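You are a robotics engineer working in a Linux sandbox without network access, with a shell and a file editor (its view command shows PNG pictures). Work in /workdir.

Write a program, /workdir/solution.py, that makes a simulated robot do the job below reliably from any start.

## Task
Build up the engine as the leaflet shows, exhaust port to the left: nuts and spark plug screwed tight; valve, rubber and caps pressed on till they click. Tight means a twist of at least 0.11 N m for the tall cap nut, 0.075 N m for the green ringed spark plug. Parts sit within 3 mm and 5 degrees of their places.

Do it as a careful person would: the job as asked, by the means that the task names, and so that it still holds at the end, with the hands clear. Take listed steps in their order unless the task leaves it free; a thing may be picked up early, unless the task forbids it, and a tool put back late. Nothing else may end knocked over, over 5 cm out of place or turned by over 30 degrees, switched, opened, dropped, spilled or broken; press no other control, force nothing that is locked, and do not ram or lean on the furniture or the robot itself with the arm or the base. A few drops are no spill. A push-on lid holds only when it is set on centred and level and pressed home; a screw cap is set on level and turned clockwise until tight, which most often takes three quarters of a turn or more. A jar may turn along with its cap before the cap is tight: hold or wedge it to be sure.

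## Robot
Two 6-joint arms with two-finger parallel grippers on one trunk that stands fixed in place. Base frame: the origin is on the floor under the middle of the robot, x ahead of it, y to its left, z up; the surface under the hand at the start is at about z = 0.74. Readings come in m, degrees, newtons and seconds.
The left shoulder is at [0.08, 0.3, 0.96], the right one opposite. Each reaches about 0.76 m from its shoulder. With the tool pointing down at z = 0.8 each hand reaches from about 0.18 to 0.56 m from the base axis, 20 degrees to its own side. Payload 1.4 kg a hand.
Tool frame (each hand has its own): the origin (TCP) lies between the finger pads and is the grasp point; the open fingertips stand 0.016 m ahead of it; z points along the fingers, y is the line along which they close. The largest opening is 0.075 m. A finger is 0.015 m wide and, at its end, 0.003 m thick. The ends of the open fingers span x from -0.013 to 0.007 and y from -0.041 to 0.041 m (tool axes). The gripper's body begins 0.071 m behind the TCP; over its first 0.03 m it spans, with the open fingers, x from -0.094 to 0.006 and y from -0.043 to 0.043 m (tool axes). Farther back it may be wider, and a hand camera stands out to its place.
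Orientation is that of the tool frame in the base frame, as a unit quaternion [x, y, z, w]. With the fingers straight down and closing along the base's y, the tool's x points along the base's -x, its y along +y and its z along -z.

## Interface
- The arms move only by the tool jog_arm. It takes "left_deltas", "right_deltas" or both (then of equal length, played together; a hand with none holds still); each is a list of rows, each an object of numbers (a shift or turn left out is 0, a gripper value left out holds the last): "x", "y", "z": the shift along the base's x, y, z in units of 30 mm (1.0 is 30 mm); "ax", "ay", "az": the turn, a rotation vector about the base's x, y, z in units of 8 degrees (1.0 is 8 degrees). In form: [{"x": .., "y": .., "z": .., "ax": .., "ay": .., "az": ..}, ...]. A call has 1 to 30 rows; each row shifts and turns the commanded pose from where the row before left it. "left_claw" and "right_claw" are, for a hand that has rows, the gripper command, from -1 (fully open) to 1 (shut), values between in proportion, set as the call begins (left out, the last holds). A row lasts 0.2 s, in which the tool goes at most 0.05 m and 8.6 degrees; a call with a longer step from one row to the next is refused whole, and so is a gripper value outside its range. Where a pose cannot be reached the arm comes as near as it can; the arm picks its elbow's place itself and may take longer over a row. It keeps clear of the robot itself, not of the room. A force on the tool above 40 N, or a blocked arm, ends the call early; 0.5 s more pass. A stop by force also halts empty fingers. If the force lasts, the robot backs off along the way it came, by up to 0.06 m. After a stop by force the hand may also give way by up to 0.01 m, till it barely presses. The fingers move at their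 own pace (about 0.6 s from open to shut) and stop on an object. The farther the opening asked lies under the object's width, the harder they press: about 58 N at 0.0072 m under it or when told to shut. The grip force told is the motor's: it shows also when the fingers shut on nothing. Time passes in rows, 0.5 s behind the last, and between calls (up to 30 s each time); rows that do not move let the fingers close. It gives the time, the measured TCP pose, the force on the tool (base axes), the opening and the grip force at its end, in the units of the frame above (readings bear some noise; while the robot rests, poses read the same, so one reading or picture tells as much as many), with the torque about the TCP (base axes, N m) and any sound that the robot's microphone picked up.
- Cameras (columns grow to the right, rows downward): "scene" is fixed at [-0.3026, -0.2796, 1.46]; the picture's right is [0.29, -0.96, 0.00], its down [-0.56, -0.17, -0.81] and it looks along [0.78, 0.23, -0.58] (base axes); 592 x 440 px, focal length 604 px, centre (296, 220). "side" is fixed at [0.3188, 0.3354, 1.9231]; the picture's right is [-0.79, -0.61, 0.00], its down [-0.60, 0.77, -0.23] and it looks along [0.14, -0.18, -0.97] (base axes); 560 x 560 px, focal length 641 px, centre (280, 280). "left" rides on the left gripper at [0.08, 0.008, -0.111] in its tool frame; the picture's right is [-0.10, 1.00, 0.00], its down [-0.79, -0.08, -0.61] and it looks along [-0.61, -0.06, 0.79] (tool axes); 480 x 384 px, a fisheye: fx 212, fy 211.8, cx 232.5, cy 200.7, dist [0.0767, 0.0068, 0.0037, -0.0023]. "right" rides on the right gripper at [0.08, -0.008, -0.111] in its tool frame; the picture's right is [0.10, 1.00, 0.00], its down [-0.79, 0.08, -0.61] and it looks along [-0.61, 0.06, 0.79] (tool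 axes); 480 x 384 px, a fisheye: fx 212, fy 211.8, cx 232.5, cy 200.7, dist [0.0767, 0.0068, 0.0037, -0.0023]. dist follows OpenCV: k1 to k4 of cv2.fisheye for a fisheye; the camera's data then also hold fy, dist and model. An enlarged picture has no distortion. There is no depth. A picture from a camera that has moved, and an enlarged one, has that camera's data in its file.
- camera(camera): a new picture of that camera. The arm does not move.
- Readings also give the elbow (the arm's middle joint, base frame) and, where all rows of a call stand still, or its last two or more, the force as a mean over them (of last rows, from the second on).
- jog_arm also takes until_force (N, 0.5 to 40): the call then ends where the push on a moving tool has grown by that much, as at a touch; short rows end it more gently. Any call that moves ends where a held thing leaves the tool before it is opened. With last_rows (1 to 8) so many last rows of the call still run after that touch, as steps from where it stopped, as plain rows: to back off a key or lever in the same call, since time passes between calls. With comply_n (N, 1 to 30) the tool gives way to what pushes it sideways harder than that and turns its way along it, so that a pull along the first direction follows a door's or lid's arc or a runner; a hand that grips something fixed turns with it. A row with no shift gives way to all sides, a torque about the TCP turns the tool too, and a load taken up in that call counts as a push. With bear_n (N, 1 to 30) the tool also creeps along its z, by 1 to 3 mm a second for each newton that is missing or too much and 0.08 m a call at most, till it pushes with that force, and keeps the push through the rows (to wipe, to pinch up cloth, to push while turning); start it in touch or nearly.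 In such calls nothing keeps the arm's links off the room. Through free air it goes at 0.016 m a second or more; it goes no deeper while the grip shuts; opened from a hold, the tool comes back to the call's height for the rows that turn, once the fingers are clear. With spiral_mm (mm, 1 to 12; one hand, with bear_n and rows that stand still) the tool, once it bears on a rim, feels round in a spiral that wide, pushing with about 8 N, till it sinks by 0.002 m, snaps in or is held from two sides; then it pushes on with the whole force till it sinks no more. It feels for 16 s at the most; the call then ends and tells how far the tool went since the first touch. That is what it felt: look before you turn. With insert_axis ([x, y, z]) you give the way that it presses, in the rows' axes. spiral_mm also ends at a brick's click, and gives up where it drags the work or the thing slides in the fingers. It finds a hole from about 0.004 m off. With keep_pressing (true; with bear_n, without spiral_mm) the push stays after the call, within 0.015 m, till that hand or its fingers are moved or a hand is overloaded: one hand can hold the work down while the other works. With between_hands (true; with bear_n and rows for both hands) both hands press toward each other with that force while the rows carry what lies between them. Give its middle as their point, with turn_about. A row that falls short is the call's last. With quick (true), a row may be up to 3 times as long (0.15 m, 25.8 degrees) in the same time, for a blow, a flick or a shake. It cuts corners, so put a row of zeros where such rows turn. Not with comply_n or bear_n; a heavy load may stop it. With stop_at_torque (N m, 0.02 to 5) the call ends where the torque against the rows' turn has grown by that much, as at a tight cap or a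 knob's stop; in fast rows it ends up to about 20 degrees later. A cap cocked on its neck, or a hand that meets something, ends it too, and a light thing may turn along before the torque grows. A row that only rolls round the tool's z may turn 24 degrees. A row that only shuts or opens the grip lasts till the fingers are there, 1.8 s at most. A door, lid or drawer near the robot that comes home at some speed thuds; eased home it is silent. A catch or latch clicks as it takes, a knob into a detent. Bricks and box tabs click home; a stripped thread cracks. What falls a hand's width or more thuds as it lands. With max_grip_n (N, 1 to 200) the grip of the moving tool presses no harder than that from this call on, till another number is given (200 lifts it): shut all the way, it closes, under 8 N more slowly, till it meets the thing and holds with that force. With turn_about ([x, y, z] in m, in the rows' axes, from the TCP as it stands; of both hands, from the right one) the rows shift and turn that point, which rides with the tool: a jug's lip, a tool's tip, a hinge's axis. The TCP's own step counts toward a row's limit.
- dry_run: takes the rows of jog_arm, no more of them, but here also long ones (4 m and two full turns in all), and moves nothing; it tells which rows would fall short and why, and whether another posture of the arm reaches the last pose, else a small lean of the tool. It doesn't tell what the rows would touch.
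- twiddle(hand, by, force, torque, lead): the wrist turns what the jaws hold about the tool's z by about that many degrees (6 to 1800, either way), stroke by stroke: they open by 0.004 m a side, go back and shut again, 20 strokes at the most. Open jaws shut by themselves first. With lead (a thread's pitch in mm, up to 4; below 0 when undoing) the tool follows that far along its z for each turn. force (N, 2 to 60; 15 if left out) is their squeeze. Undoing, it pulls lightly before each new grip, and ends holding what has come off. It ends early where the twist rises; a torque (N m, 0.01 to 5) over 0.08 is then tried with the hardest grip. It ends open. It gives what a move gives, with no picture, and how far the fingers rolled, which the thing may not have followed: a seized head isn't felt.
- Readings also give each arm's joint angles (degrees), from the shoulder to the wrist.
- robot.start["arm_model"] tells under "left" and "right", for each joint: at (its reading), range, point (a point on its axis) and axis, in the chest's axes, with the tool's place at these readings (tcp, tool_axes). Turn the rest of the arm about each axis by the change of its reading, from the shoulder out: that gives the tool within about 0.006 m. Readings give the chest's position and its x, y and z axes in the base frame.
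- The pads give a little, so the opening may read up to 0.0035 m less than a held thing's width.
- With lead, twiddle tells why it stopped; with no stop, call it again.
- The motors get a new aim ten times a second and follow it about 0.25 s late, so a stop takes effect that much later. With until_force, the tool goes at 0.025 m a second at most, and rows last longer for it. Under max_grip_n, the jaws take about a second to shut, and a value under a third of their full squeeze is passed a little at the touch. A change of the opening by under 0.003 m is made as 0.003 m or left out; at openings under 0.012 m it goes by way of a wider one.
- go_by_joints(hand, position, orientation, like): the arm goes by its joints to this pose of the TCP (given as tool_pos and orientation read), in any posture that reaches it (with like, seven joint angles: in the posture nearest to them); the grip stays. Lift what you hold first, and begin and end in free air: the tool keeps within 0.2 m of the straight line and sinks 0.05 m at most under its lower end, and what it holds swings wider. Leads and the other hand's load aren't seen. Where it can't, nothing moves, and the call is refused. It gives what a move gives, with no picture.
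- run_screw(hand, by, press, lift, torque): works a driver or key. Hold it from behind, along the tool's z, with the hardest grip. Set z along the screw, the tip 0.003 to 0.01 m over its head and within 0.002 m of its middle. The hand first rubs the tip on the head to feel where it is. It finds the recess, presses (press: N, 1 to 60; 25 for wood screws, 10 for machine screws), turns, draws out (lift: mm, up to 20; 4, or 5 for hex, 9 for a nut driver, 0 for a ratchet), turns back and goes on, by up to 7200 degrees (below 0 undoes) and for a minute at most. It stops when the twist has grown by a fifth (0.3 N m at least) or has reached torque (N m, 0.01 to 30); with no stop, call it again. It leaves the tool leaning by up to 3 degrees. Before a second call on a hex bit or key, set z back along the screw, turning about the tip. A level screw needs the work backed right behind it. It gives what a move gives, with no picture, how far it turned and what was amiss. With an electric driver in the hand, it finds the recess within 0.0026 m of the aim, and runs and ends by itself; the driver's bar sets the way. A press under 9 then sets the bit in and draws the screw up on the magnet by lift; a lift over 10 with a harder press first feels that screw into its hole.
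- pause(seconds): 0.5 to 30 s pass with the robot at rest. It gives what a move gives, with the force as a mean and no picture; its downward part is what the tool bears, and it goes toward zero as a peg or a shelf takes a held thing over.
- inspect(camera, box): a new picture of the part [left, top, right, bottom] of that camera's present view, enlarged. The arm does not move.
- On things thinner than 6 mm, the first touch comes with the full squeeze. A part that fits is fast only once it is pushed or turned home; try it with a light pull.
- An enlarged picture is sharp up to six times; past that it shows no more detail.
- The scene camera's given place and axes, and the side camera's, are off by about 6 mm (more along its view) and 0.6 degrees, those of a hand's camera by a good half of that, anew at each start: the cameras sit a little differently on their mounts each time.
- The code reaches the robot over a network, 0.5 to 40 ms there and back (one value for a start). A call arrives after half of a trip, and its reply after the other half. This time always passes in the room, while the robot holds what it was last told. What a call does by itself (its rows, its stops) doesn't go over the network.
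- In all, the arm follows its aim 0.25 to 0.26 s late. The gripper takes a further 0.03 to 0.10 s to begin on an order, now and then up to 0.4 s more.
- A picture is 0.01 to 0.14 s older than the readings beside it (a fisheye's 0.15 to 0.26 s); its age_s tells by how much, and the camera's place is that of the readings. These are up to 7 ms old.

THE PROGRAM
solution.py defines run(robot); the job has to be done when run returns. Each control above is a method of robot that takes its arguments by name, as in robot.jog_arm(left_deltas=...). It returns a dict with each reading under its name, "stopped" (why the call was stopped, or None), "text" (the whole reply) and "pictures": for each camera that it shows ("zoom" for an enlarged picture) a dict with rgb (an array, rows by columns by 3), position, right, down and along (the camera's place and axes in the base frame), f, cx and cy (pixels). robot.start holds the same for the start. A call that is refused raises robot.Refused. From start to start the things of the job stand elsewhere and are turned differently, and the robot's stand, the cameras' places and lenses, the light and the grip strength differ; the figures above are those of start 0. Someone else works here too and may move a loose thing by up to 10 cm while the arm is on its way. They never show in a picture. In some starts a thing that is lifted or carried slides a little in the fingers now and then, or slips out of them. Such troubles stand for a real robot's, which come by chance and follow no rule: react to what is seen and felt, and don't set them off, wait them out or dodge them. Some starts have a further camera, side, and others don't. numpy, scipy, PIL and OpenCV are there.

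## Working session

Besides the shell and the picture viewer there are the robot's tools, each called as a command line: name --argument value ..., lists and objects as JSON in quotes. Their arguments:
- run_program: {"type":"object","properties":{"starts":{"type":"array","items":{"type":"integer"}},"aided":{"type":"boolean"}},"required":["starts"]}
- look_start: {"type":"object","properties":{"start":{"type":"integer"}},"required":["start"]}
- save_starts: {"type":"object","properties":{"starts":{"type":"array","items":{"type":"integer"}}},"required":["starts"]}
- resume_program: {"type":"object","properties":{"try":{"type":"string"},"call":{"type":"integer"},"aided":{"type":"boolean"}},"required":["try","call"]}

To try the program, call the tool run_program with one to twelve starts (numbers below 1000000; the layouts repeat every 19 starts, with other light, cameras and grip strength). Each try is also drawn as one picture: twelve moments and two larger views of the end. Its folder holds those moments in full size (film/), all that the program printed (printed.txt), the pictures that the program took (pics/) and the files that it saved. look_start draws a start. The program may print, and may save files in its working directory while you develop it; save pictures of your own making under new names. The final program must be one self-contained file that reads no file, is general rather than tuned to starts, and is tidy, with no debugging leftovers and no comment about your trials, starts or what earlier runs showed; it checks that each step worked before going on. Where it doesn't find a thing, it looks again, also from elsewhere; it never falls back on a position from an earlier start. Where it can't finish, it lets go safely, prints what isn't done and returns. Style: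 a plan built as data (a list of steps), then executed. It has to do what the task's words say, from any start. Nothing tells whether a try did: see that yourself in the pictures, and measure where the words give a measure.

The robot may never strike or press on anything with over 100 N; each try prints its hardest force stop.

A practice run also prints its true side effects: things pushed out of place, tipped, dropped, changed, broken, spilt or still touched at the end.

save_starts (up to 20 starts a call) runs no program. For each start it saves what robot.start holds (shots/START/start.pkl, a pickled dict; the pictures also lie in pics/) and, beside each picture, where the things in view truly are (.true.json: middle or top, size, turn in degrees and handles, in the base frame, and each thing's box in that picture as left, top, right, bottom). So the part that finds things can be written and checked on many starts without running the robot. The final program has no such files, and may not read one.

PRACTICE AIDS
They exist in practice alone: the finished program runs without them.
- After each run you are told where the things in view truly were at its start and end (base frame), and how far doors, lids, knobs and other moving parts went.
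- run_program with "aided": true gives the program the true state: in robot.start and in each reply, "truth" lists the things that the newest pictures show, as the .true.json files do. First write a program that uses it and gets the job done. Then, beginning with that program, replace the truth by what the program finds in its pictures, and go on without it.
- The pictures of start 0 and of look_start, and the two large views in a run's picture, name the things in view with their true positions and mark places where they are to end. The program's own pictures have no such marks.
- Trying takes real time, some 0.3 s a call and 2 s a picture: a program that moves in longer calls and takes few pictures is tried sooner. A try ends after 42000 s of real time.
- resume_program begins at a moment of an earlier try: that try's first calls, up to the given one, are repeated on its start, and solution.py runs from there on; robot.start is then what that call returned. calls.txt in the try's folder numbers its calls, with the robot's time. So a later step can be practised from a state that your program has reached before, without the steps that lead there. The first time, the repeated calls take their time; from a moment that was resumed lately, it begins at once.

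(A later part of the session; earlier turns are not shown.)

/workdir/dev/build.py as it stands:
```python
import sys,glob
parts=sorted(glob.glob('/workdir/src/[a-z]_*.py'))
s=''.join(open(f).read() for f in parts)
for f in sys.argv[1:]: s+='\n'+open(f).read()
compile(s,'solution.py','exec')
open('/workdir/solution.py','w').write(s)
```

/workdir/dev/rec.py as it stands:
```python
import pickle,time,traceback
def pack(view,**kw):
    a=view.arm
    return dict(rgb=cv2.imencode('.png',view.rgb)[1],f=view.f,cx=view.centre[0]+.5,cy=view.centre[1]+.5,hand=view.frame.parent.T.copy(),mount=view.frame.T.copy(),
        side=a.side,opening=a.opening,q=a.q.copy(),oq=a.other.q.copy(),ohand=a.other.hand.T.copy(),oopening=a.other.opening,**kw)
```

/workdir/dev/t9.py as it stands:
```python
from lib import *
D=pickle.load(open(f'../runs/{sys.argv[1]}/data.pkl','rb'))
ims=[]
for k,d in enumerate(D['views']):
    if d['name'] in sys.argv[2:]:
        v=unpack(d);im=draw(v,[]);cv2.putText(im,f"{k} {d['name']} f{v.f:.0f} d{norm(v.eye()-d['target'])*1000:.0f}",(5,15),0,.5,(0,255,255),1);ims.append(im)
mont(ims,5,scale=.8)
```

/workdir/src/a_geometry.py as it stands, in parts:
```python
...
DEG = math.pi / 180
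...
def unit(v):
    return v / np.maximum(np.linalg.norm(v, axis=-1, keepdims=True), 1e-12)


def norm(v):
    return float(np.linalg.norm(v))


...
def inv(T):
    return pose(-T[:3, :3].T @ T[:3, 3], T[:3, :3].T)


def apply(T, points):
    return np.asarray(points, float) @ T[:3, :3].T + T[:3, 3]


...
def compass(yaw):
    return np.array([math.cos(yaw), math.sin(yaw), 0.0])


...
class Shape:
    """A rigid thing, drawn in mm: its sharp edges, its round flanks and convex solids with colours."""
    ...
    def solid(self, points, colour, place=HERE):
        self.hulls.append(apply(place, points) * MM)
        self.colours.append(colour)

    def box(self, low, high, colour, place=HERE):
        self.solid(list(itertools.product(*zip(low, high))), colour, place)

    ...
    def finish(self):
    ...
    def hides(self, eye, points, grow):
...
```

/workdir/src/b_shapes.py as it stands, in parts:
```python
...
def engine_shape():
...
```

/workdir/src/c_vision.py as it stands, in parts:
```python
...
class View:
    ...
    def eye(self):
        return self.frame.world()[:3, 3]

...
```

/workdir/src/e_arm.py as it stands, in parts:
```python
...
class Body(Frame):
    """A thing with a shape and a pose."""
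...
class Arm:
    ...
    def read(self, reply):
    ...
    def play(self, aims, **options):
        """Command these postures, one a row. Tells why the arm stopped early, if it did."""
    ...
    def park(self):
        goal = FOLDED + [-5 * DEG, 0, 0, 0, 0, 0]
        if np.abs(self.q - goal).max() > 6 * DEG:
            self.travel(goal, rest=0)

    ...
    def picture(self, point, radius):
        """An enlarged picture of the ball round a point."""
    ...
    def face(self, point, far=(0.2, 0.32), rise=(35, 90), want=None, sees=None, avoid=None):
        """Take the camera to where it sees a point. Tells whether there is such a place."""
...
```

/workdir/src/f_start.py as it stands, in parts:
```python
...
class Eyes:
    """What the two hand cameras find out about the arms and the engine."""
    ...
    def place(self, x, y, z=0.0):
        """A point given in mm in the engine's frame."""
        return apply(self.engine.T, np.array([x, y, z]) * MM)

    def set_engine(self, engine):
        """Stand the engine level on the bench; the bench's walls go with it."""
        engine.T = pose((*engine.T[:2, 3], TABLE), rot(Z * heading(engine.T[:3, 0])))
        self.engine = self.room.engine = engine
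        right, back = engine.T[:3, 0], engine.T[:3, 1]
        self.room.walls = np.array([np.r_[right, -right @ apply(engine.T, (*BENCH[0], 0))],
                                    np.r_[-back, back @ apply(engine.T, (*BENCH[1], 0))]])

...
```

View /tmp/a.png

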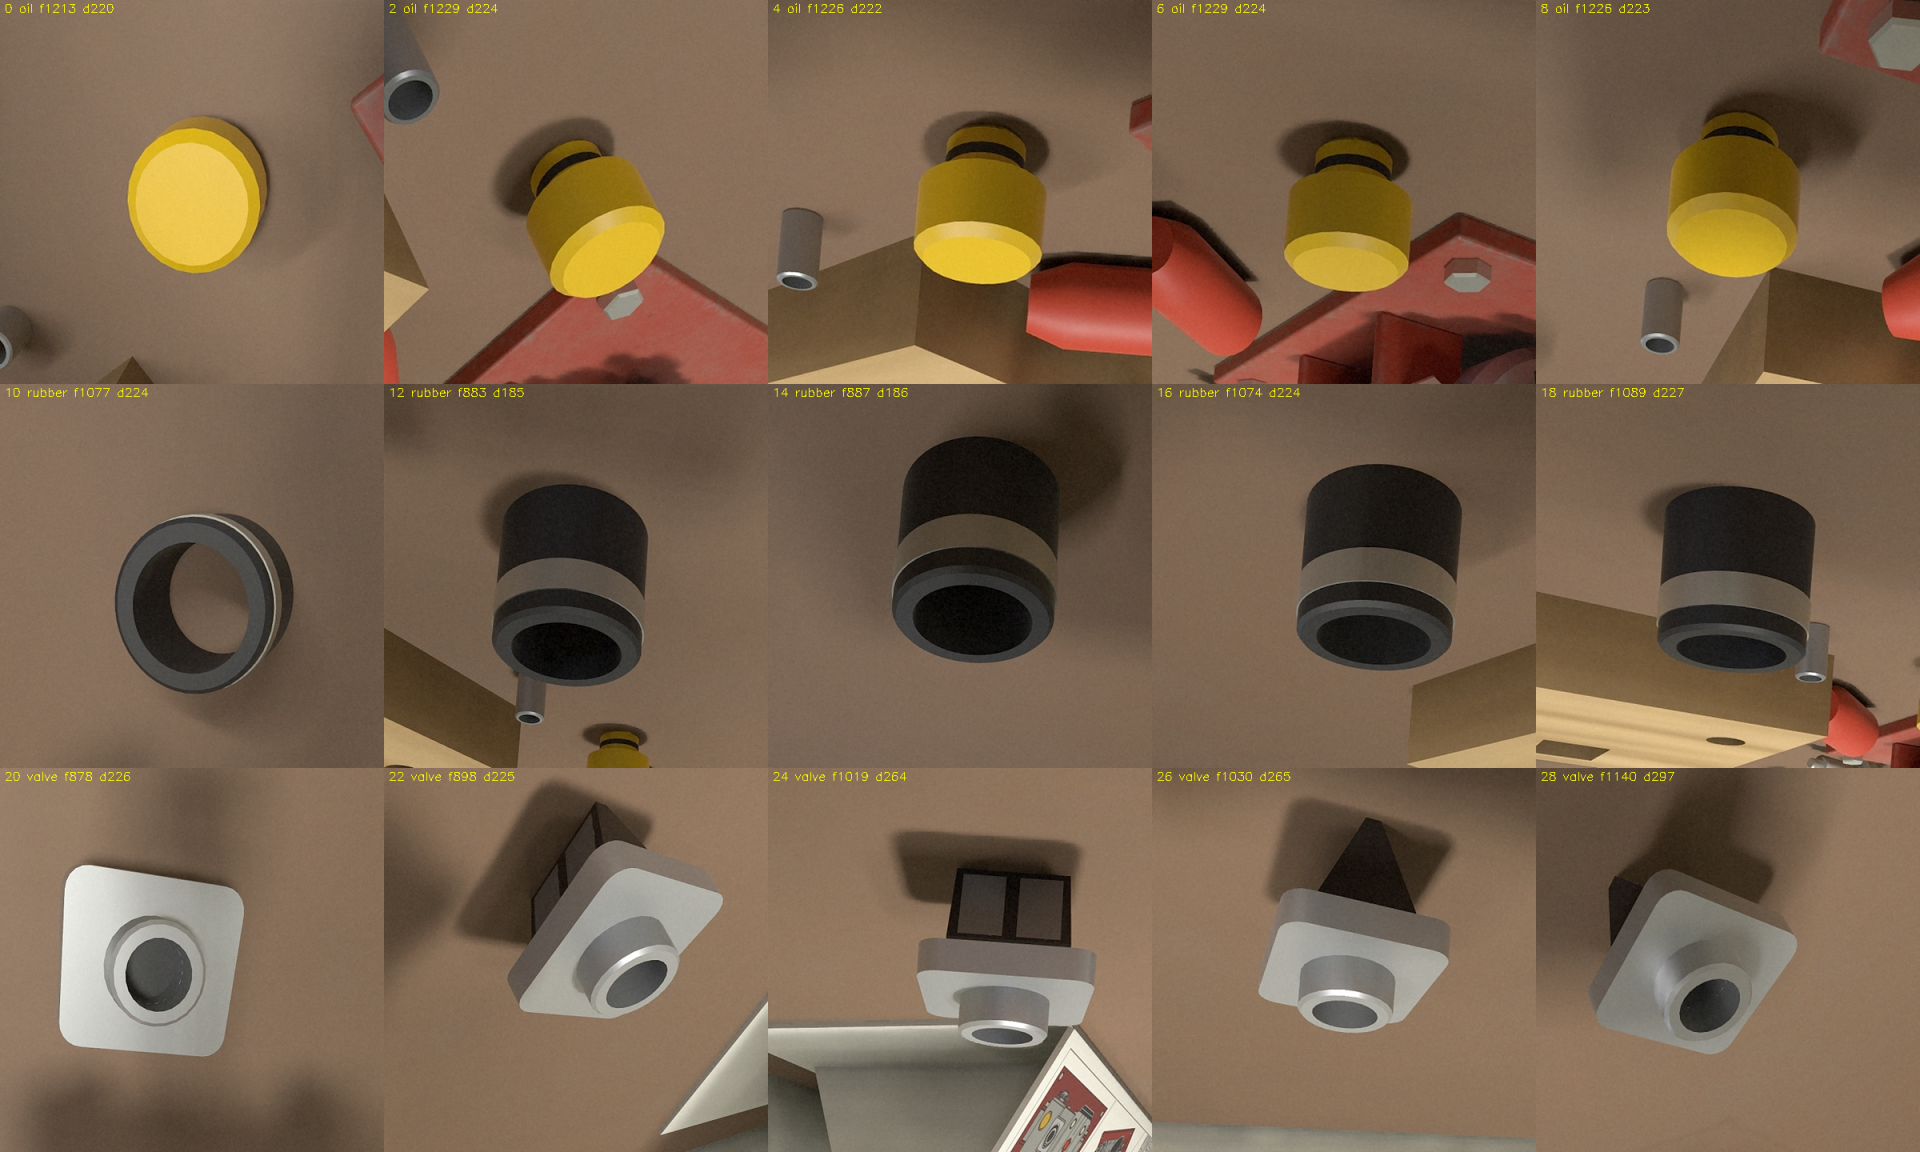

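```bash
cd /workdir/dev; export OMP_NUM_THREADS=1 OPENBLAS_NUM_THREADS=1; python3 t9.py 015_start9 plug cap nut peg; cp /tmp/a.png /tmp/b.png;  python3 t9.py 015_start9 block board green copper; cp /tmp/a.png /tmp/c.png; python3 t9.py 015_start9 barrel head dowel
```

```text
(no output)
```

View /tmp/b.png

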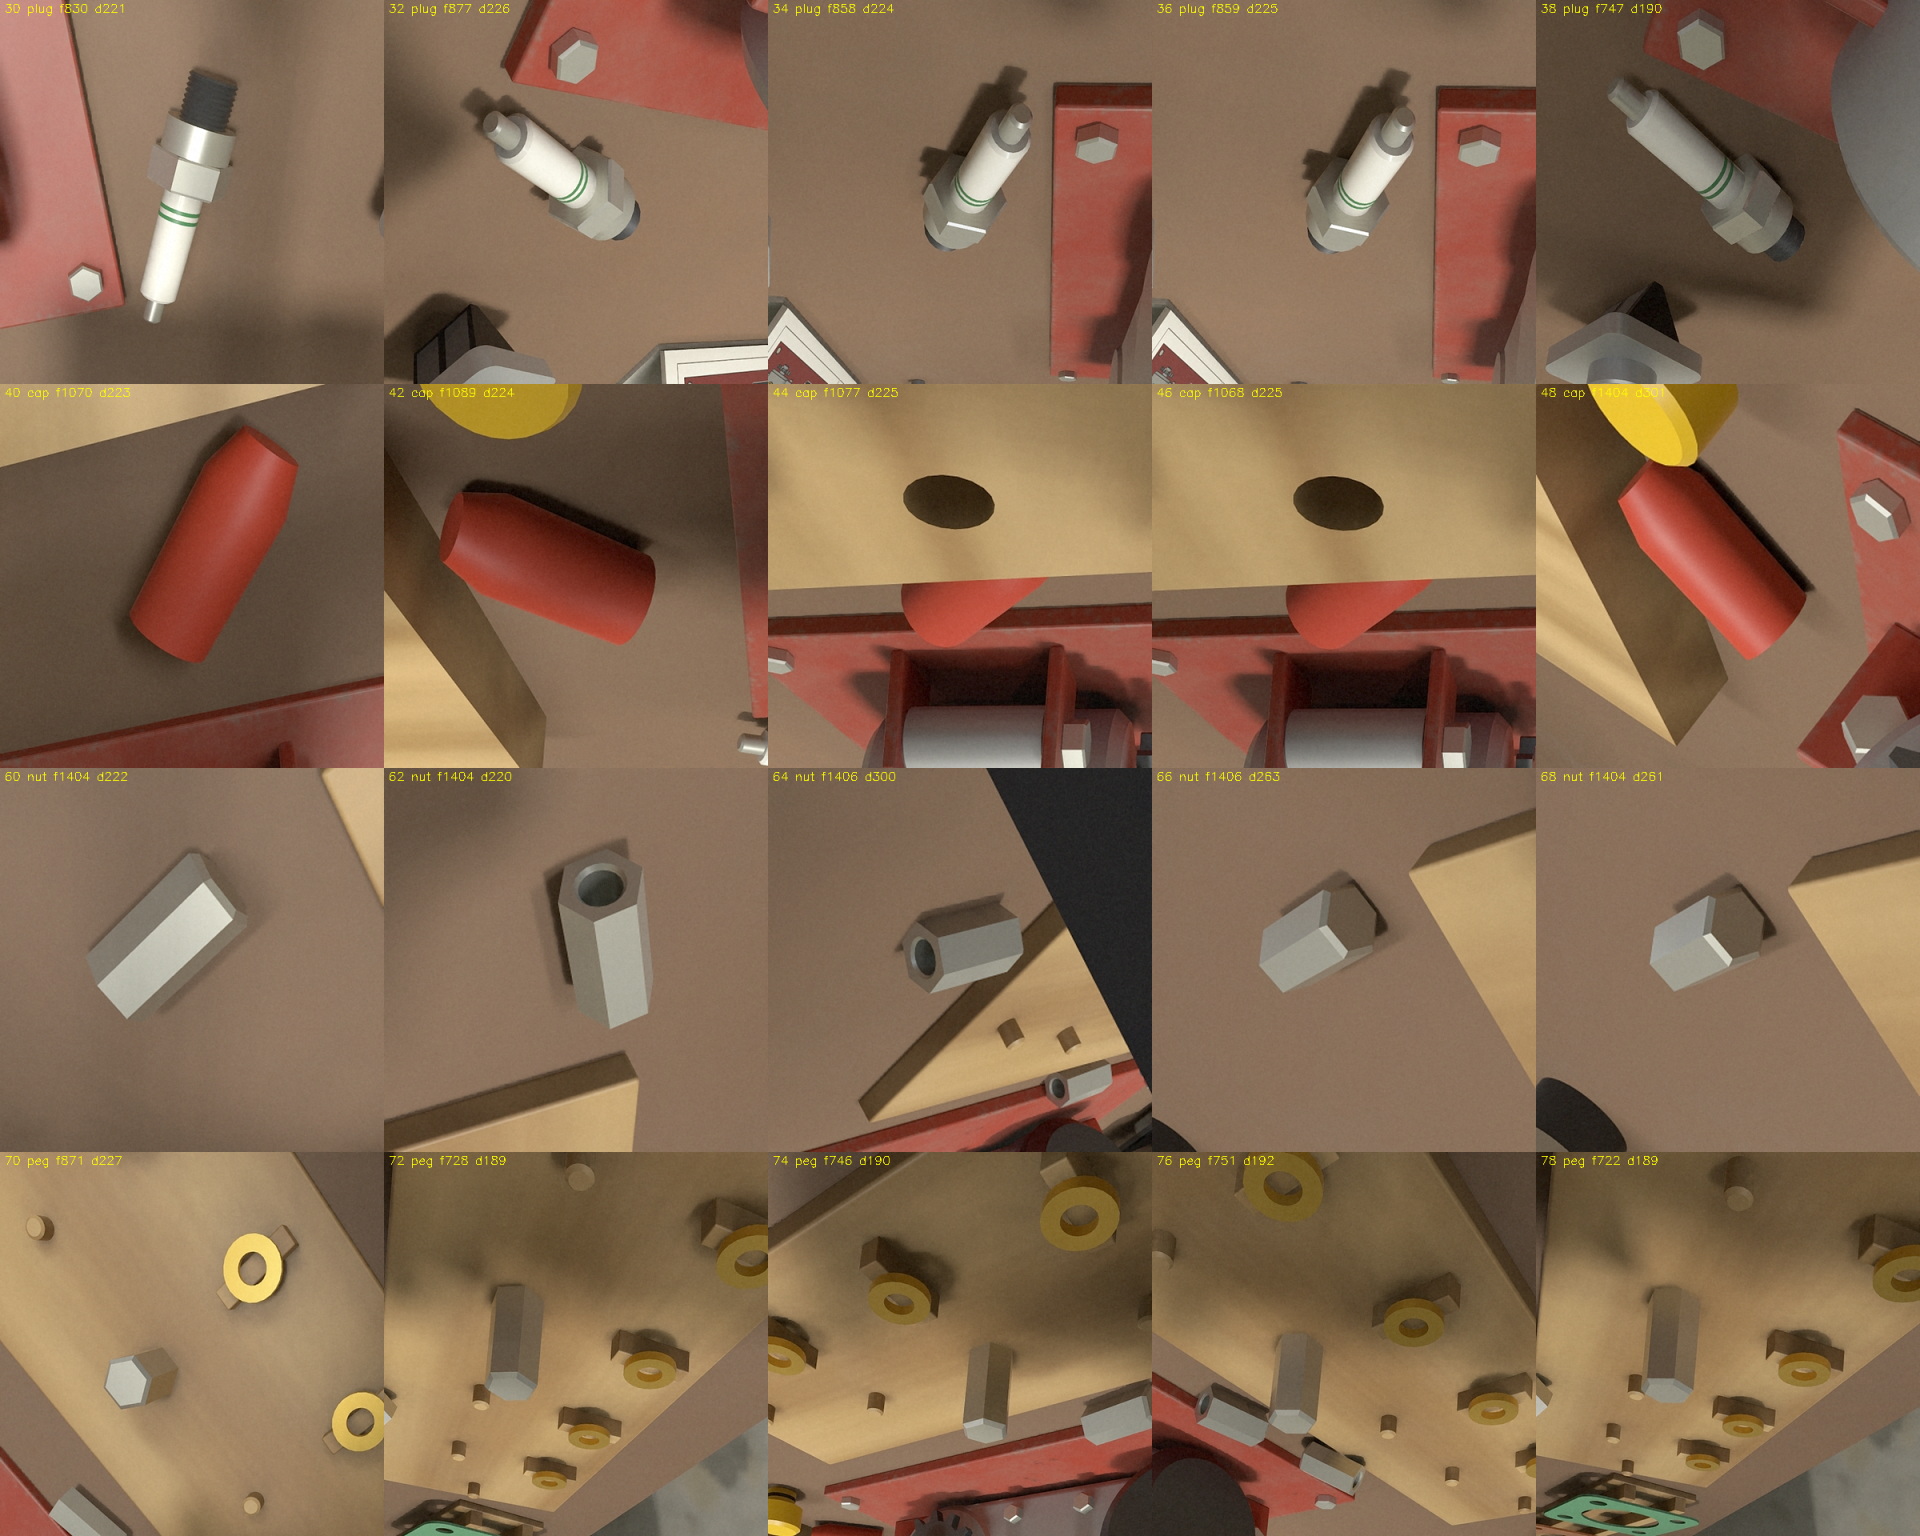

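View /tmp/c.png

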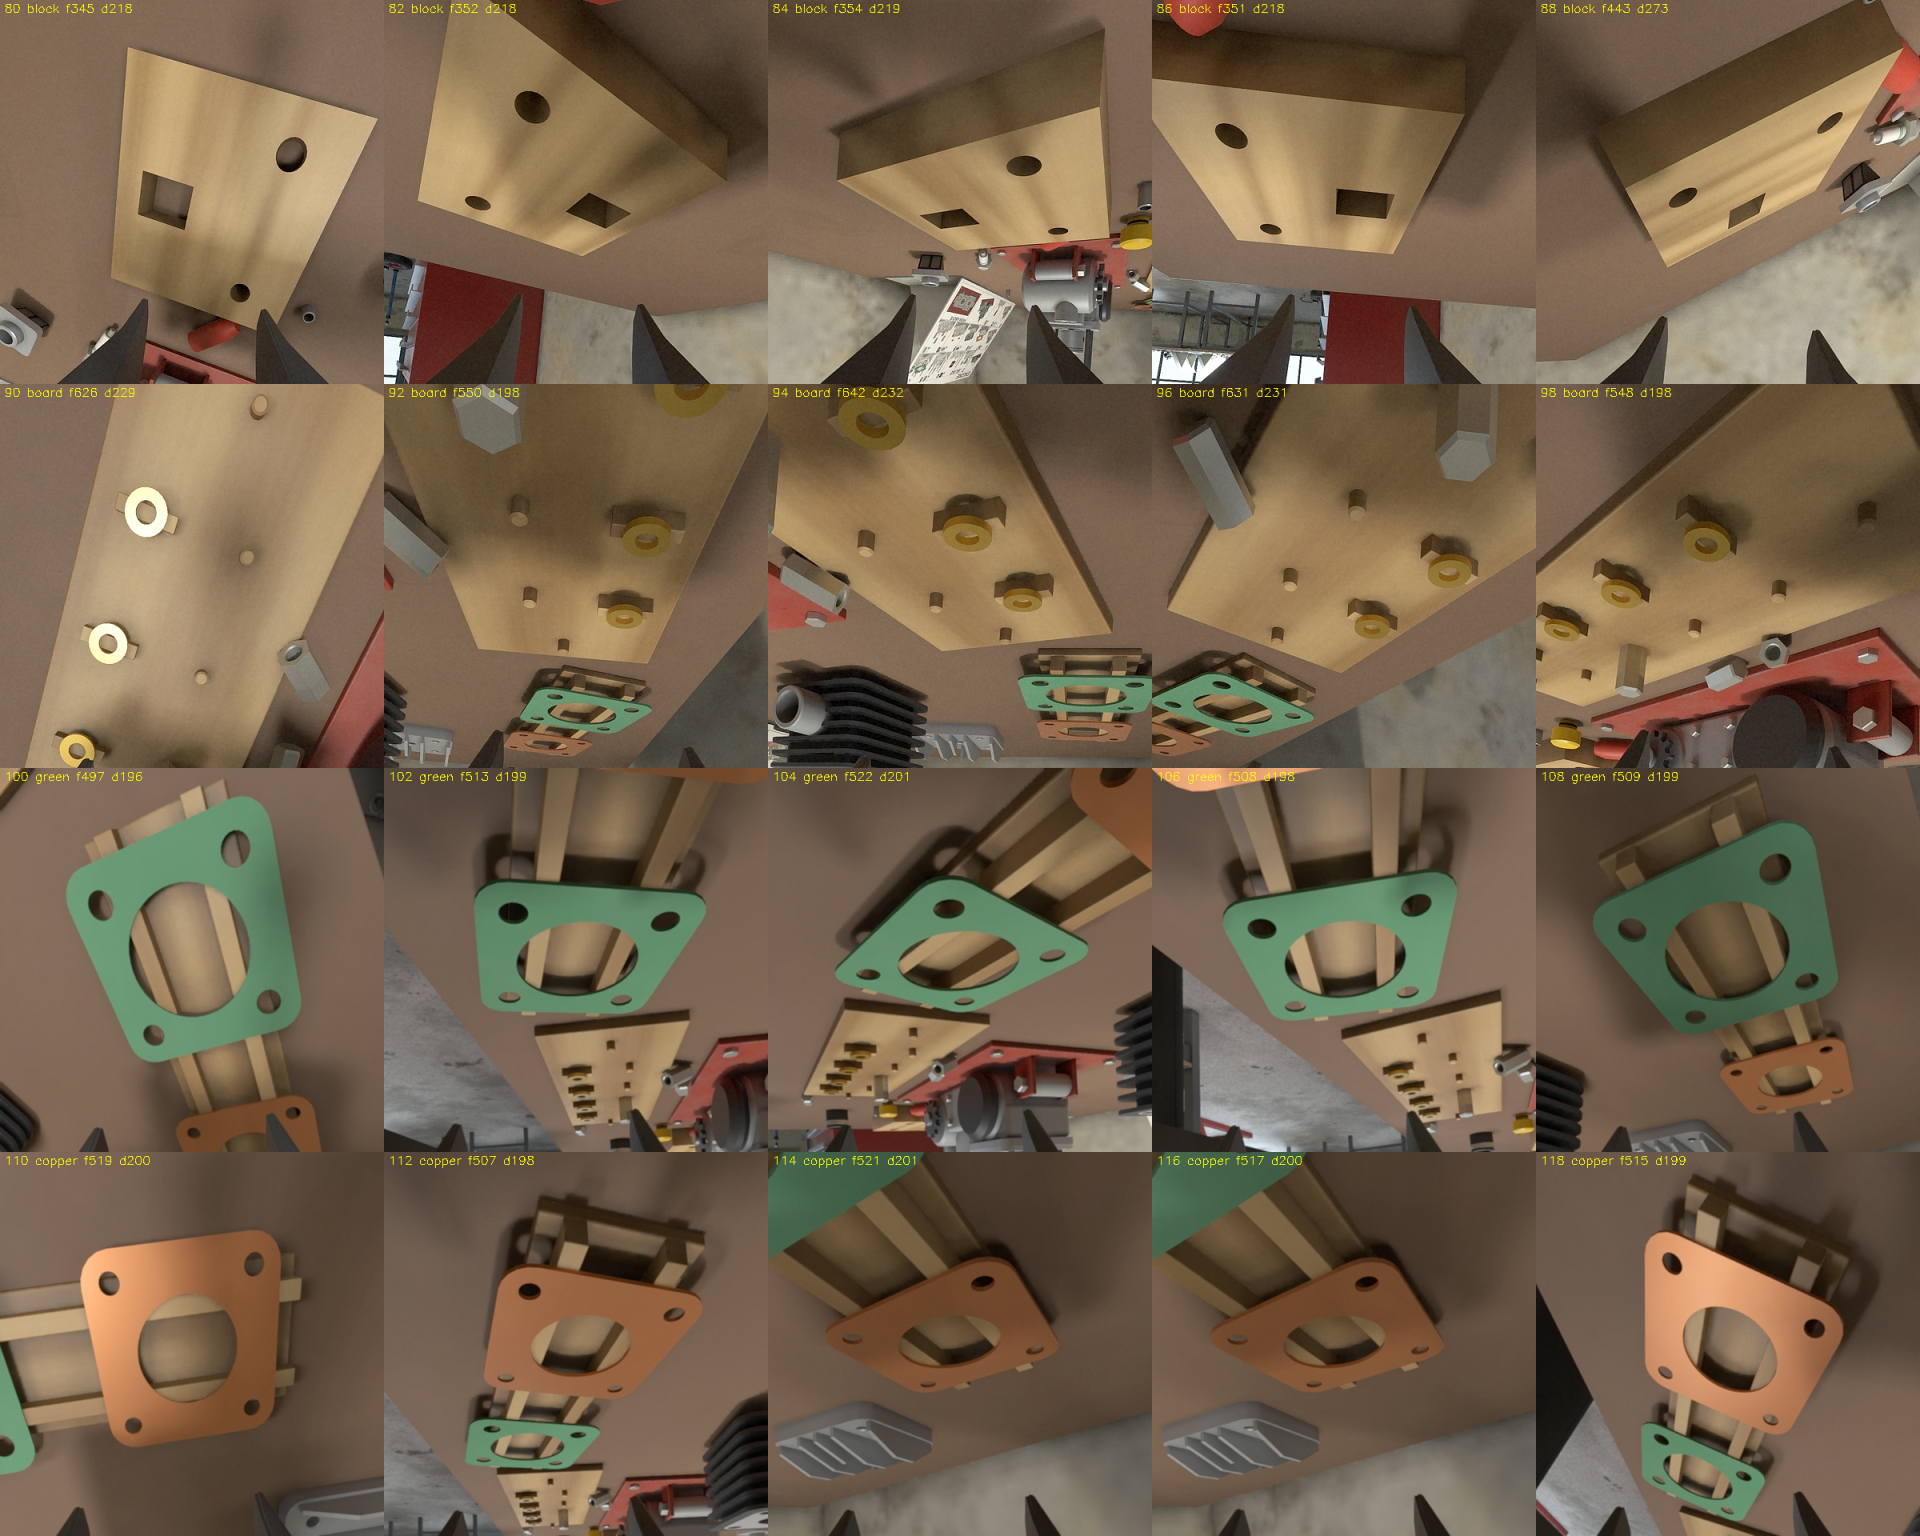

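View /tmp/a.png

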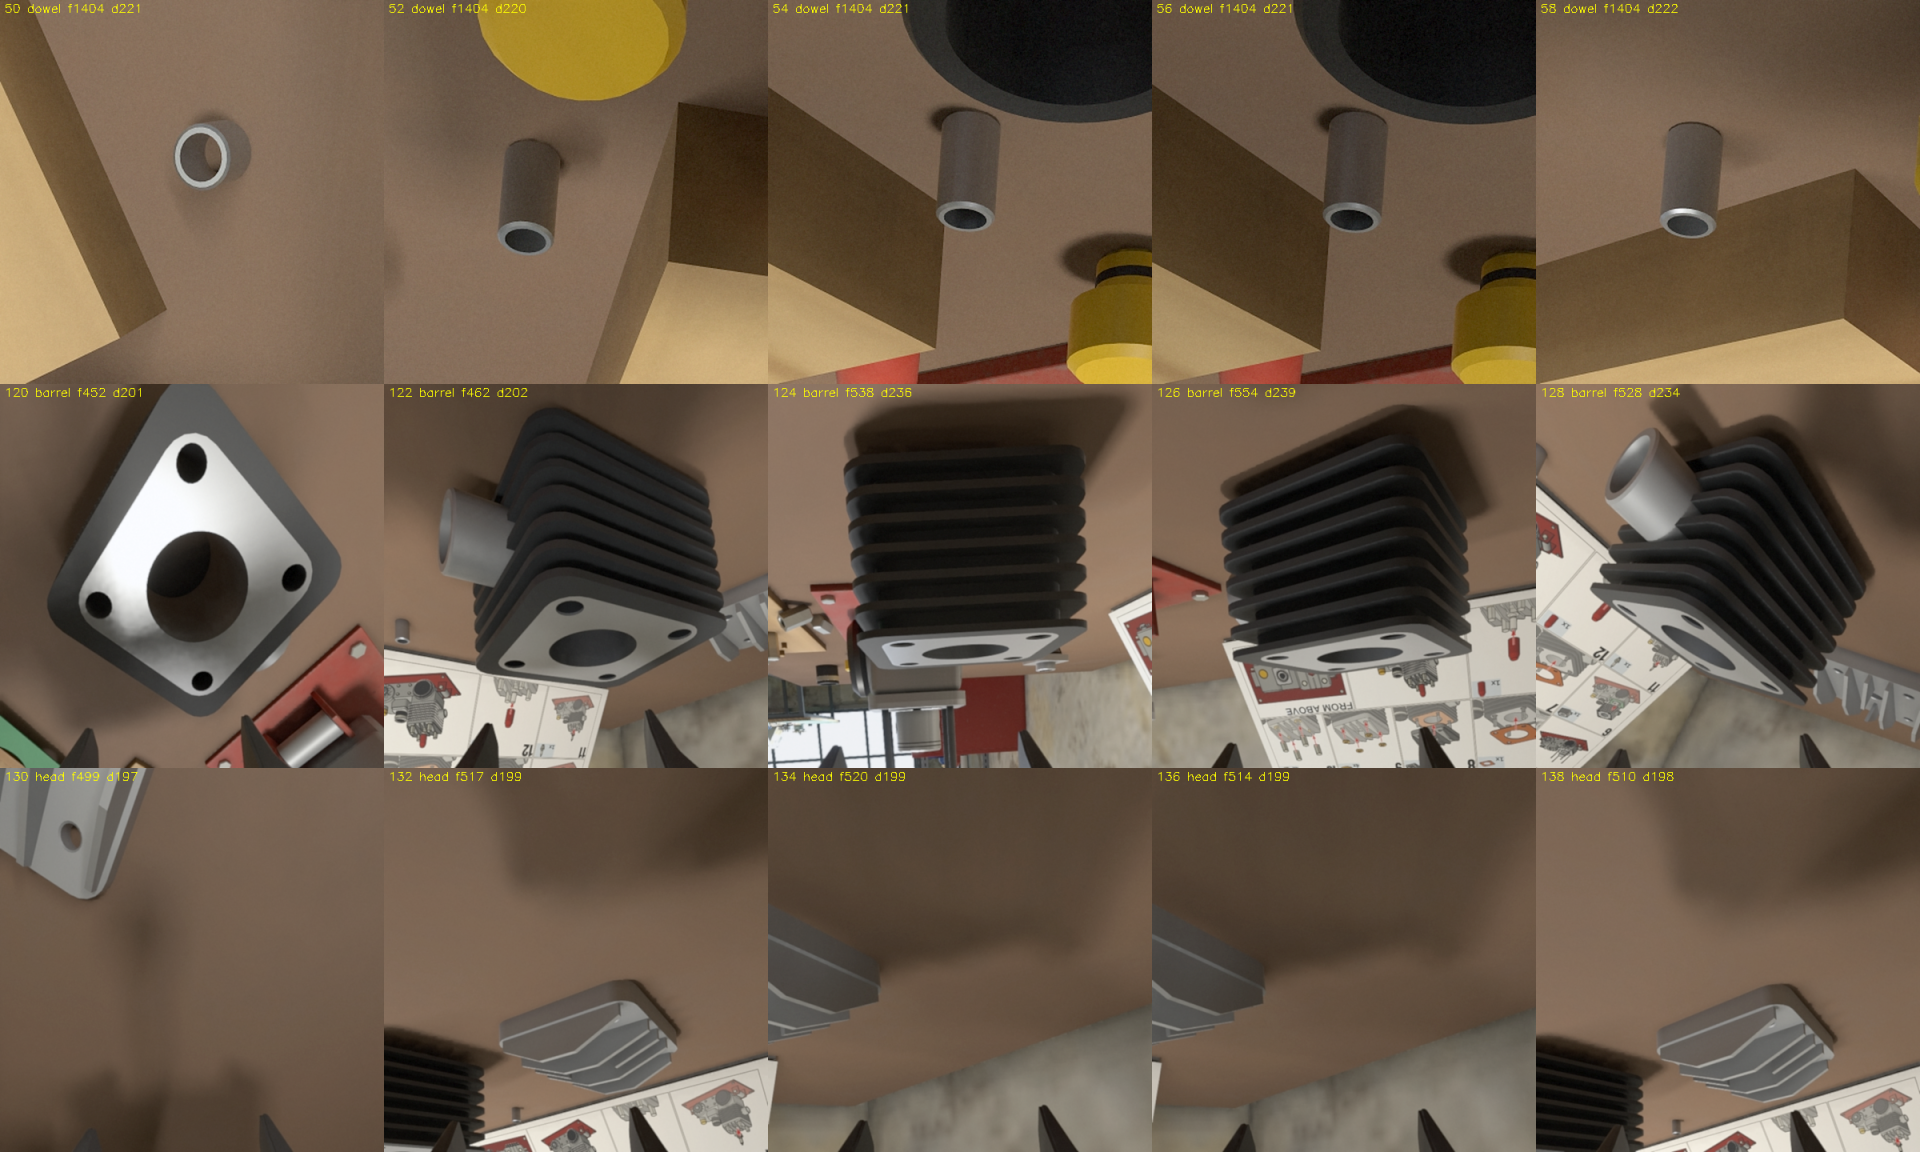

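```bash
cd /workdir/dev; tail -3 ../runs/015_start9/calls.txt | cut -c1-200; head -3 ../runs/015_start9/calls.txt | cut -c1-200; cat > exp7.py <<'EOF'
def run(robot):
    print(__name__,[k for k in robot.start], list(robot.start['pictures']))
    D=pickle.load(open('/workdir/runs/015_start9/data.pkl','rb'));S=pickle.load(open('/workdir/shots/9/start.pkl','rb'))
    now=robot.pause(seconds=0.5)
    class R:
        start=dict(D['start'],pictures=S['pictures']);Refused=robot.Refused
        def __getattr__(s,k): return getattr(robot,k)
    e=Eyes(R());out=dict(views=[])
    for a,er,m in zip(e.arms,D['errors'],D['mounts']): a.linkage.errors=er;a.mount=m;a.aim=None;a.read(now);a.adrift=True
    e.set_engine(Body('engine',engine_shape(),D['engine']))
    try:
        s=Shape(50);s.box((-600,-260,0),(600,450,45),'grey');s.box((-270,-40,0),(-130,90,80),'grey')
        s.solid([(x, y, z) for x in (-560, 130) for y, z in ((160, 0), (250, 380), (450, 380), (450, 0))], "grey")
        e.room.bodies=[e.engine,Body('unknown',s.finish(),np.eye(4),e.engine)]
        E=inv(e.engine.T)
        def P(x,y,z): return tuple(apply(E,[x,y,z])*1000)
        T=[('head',P(.585,.24,.756),.07,[(75,90),(45,70),(45,70),(20,45),(20,45)],None),('leaflet',(-200,250,100),.3,[(30,60),(30,60)],None),('cap',P(.474,-.322,.75),.04,[(35,70),(45,70),(55,70)],1),('plug',P(.586,-.253,.75),.05,[(45,70),(45,70),(45,70)],None)]
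        for name,p,r,rises,dr in T:
            target=e.place(*p);arm=min(e.arms,key=lambda a:norm(a.linkage.foot-target));arm.other.park();seen=[]
            for k,rise in enumerate(rises):
                def want(eyes):
                    d=unit(eyes-target)
                    return sum(15*np.exp(-(np.linalg.norm(d-s_,axis=1)/.6)**2) for s_ in seen)+(0*d[:,0] if dr is None else -8*d@compass(137*DEG-90*DEG))
                def sees(eye):
                    return not e.engine.shape.hides(apply(E,eye),apply(E,target[None]),.005)[0]
                try: ok=arm.face(target,far=(.17+r*.4,.3+r*.5),rise=rise,want=want,sees=sees)
                except Trouble as t: print(name,t);ok=False
                if not ok: print('no view',name,k);continue
                arm.play([arm.aim]*2)
                v=arm.picture(target,r);seen.append(unit(v.eye()-target))
                out['views'].append(pack(v,name=name,target=target))
    except Exception: traceback.print_exc()
    out.update(engine=e.engine.T)
    pickle.dump(out,open('data.pkl','wb'))
EOF
python3 build.py rec.py exp7.py
```

```text
327 423.9 s jog_arm
328 423.9 s inspect
329 423.9 s inspect
1 2.0 s jog_arm
2 3.1 s jog_arm
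3 3.1 s inspect
```

resume_program --try "015_start9" --call 329

```text
start 9: the program ran to its end; ended at 504 s after 44 calls; force stops 0; side effects: none; picture: runs/016_start9/film.png
truly, at the start (base frame, m): base gasket middle [0.32, 0.125, 0.755], turned -105.0 degrees; copper head gasket middle [0.351, 0.241, 0.755], turned -105.0 degrees; finned barrel middle [0.511, 0.103, 0.777], turned 93.0 degrees; cylinder head middle [0.511, 0.3, 0.756], turned -16.0 degrees; hollow dowel middle [0.662, 0.052, 0.748], turned -68.0 degrees; hollow dowel middle [0.408, -0.37, 0.748], turned -119.0 degrees; thick washer middle [0.308, -0.025, 0.756], turned -90.0 degrees; thick washer middle [0.308, -0.075, 0.756], turned -90.0 degrees; thick washer middle [0.308, -0.125, 0.756], turned -90.0 degrees; thick washer middle [0.308, -0.175, 0.756], turned -90.0 degrees; tall cap nut middle [0.392, -0.057, 0.752], turned 65.0 degrees; tall cap nut middle [0.405, -0.104, 0.747], turned -170.0 degrees; tall cap nut middle [0.35, -0.125, 0.761], turned -90.0 degrees; tall cap nut middle [0.293, -0.274, 0.747], turned -171.0 degrees; green ringed spark plug middle [0.586, -0.253, 0.75], turned -114.0 degrees; plug cap middle [0.474, -0.322, 0.75], turned -133.0 degrees
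truly, at the end (base frame, m): base gasket middle [0.32, 0.125, 0.755], turned -105.0 degrees; copper head gasket middle [0.351, 0.241, 0.755], turned -105.0 degrees; finned barrel middle [0.511, 0.103, 0.777], turned 93.0 degrees; cylinder head middle [0.585, 0.24, 0.756], turned -15.0 degrees; hollow dowel middle [0.662, 0.052, 0.748], turned -68.0 degrees; hollow dowel middle [0.408, -0.37, 0.748], turned -119.0 degrees; thick washer middle [0.308, -0.025, 0.756], turned -90.0 degrees; thick washer middle [0.308, -0.075, 0.756], turned -90.0 degrees; thick washer middle [0.308, -0.125, 0.756], turned -90.0 degrees; thick washer middle [0.308, -0.175, 0.756], turned -90.0 degrees; tall cap nut middle [0.392, -0.057, 0.752], turned 65.0 degrees; tall cap nut middle [0.405, -0.104, 0.747], turned -170.0 degrees; tall cap nut middle [0.35, -0.125, 0.761], turned -90.0 degrees; tall cap nut middle [0.293, -0.274, 0.747], turned -171.0 degrees; green ringed spark plug middle [0.586, -0.253, 0.75], turned -114.0 degrees; plug cap middle [0.474, -0.322, 0.75], turned -133.0 degrees
<run_path> ['stopped', 'text', 't', 'left_tool_pos', 'left_orientation', 'left_ft_force', 'left_ft_torque', 'left_opening', 'left_grasp_force', 'left_joint angles', 'left_elbow', 'right_tool_pos', 'right_orientation', 'right_ft_force', 'right_ft_torque', 'right_opening', 'right_grasp_force', 'right_joint angles', 'right_elbow', 'chest position', 'chest axes', '1.07 times; it has an f, cx and cy of its own', 'pictures', 'arm_model'] ['zoom']
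```

```bash
cd /workdir/dev; export OMP_NUM_THREADS=1 OPENBLAS_NUM_THREADS=1; python3 t9.py 016_start9 head leaflet cap plug; head -3 ../runs/016_start9/calls.txt;  tail -2 ../runs/016_start9/calls.txt
```

```text
1 2.0 s jog_arm
2 3.1 s jog_arm
3 3.1 s inspect
372 504.3 s jog_arm
373 504.3 s inspect
```

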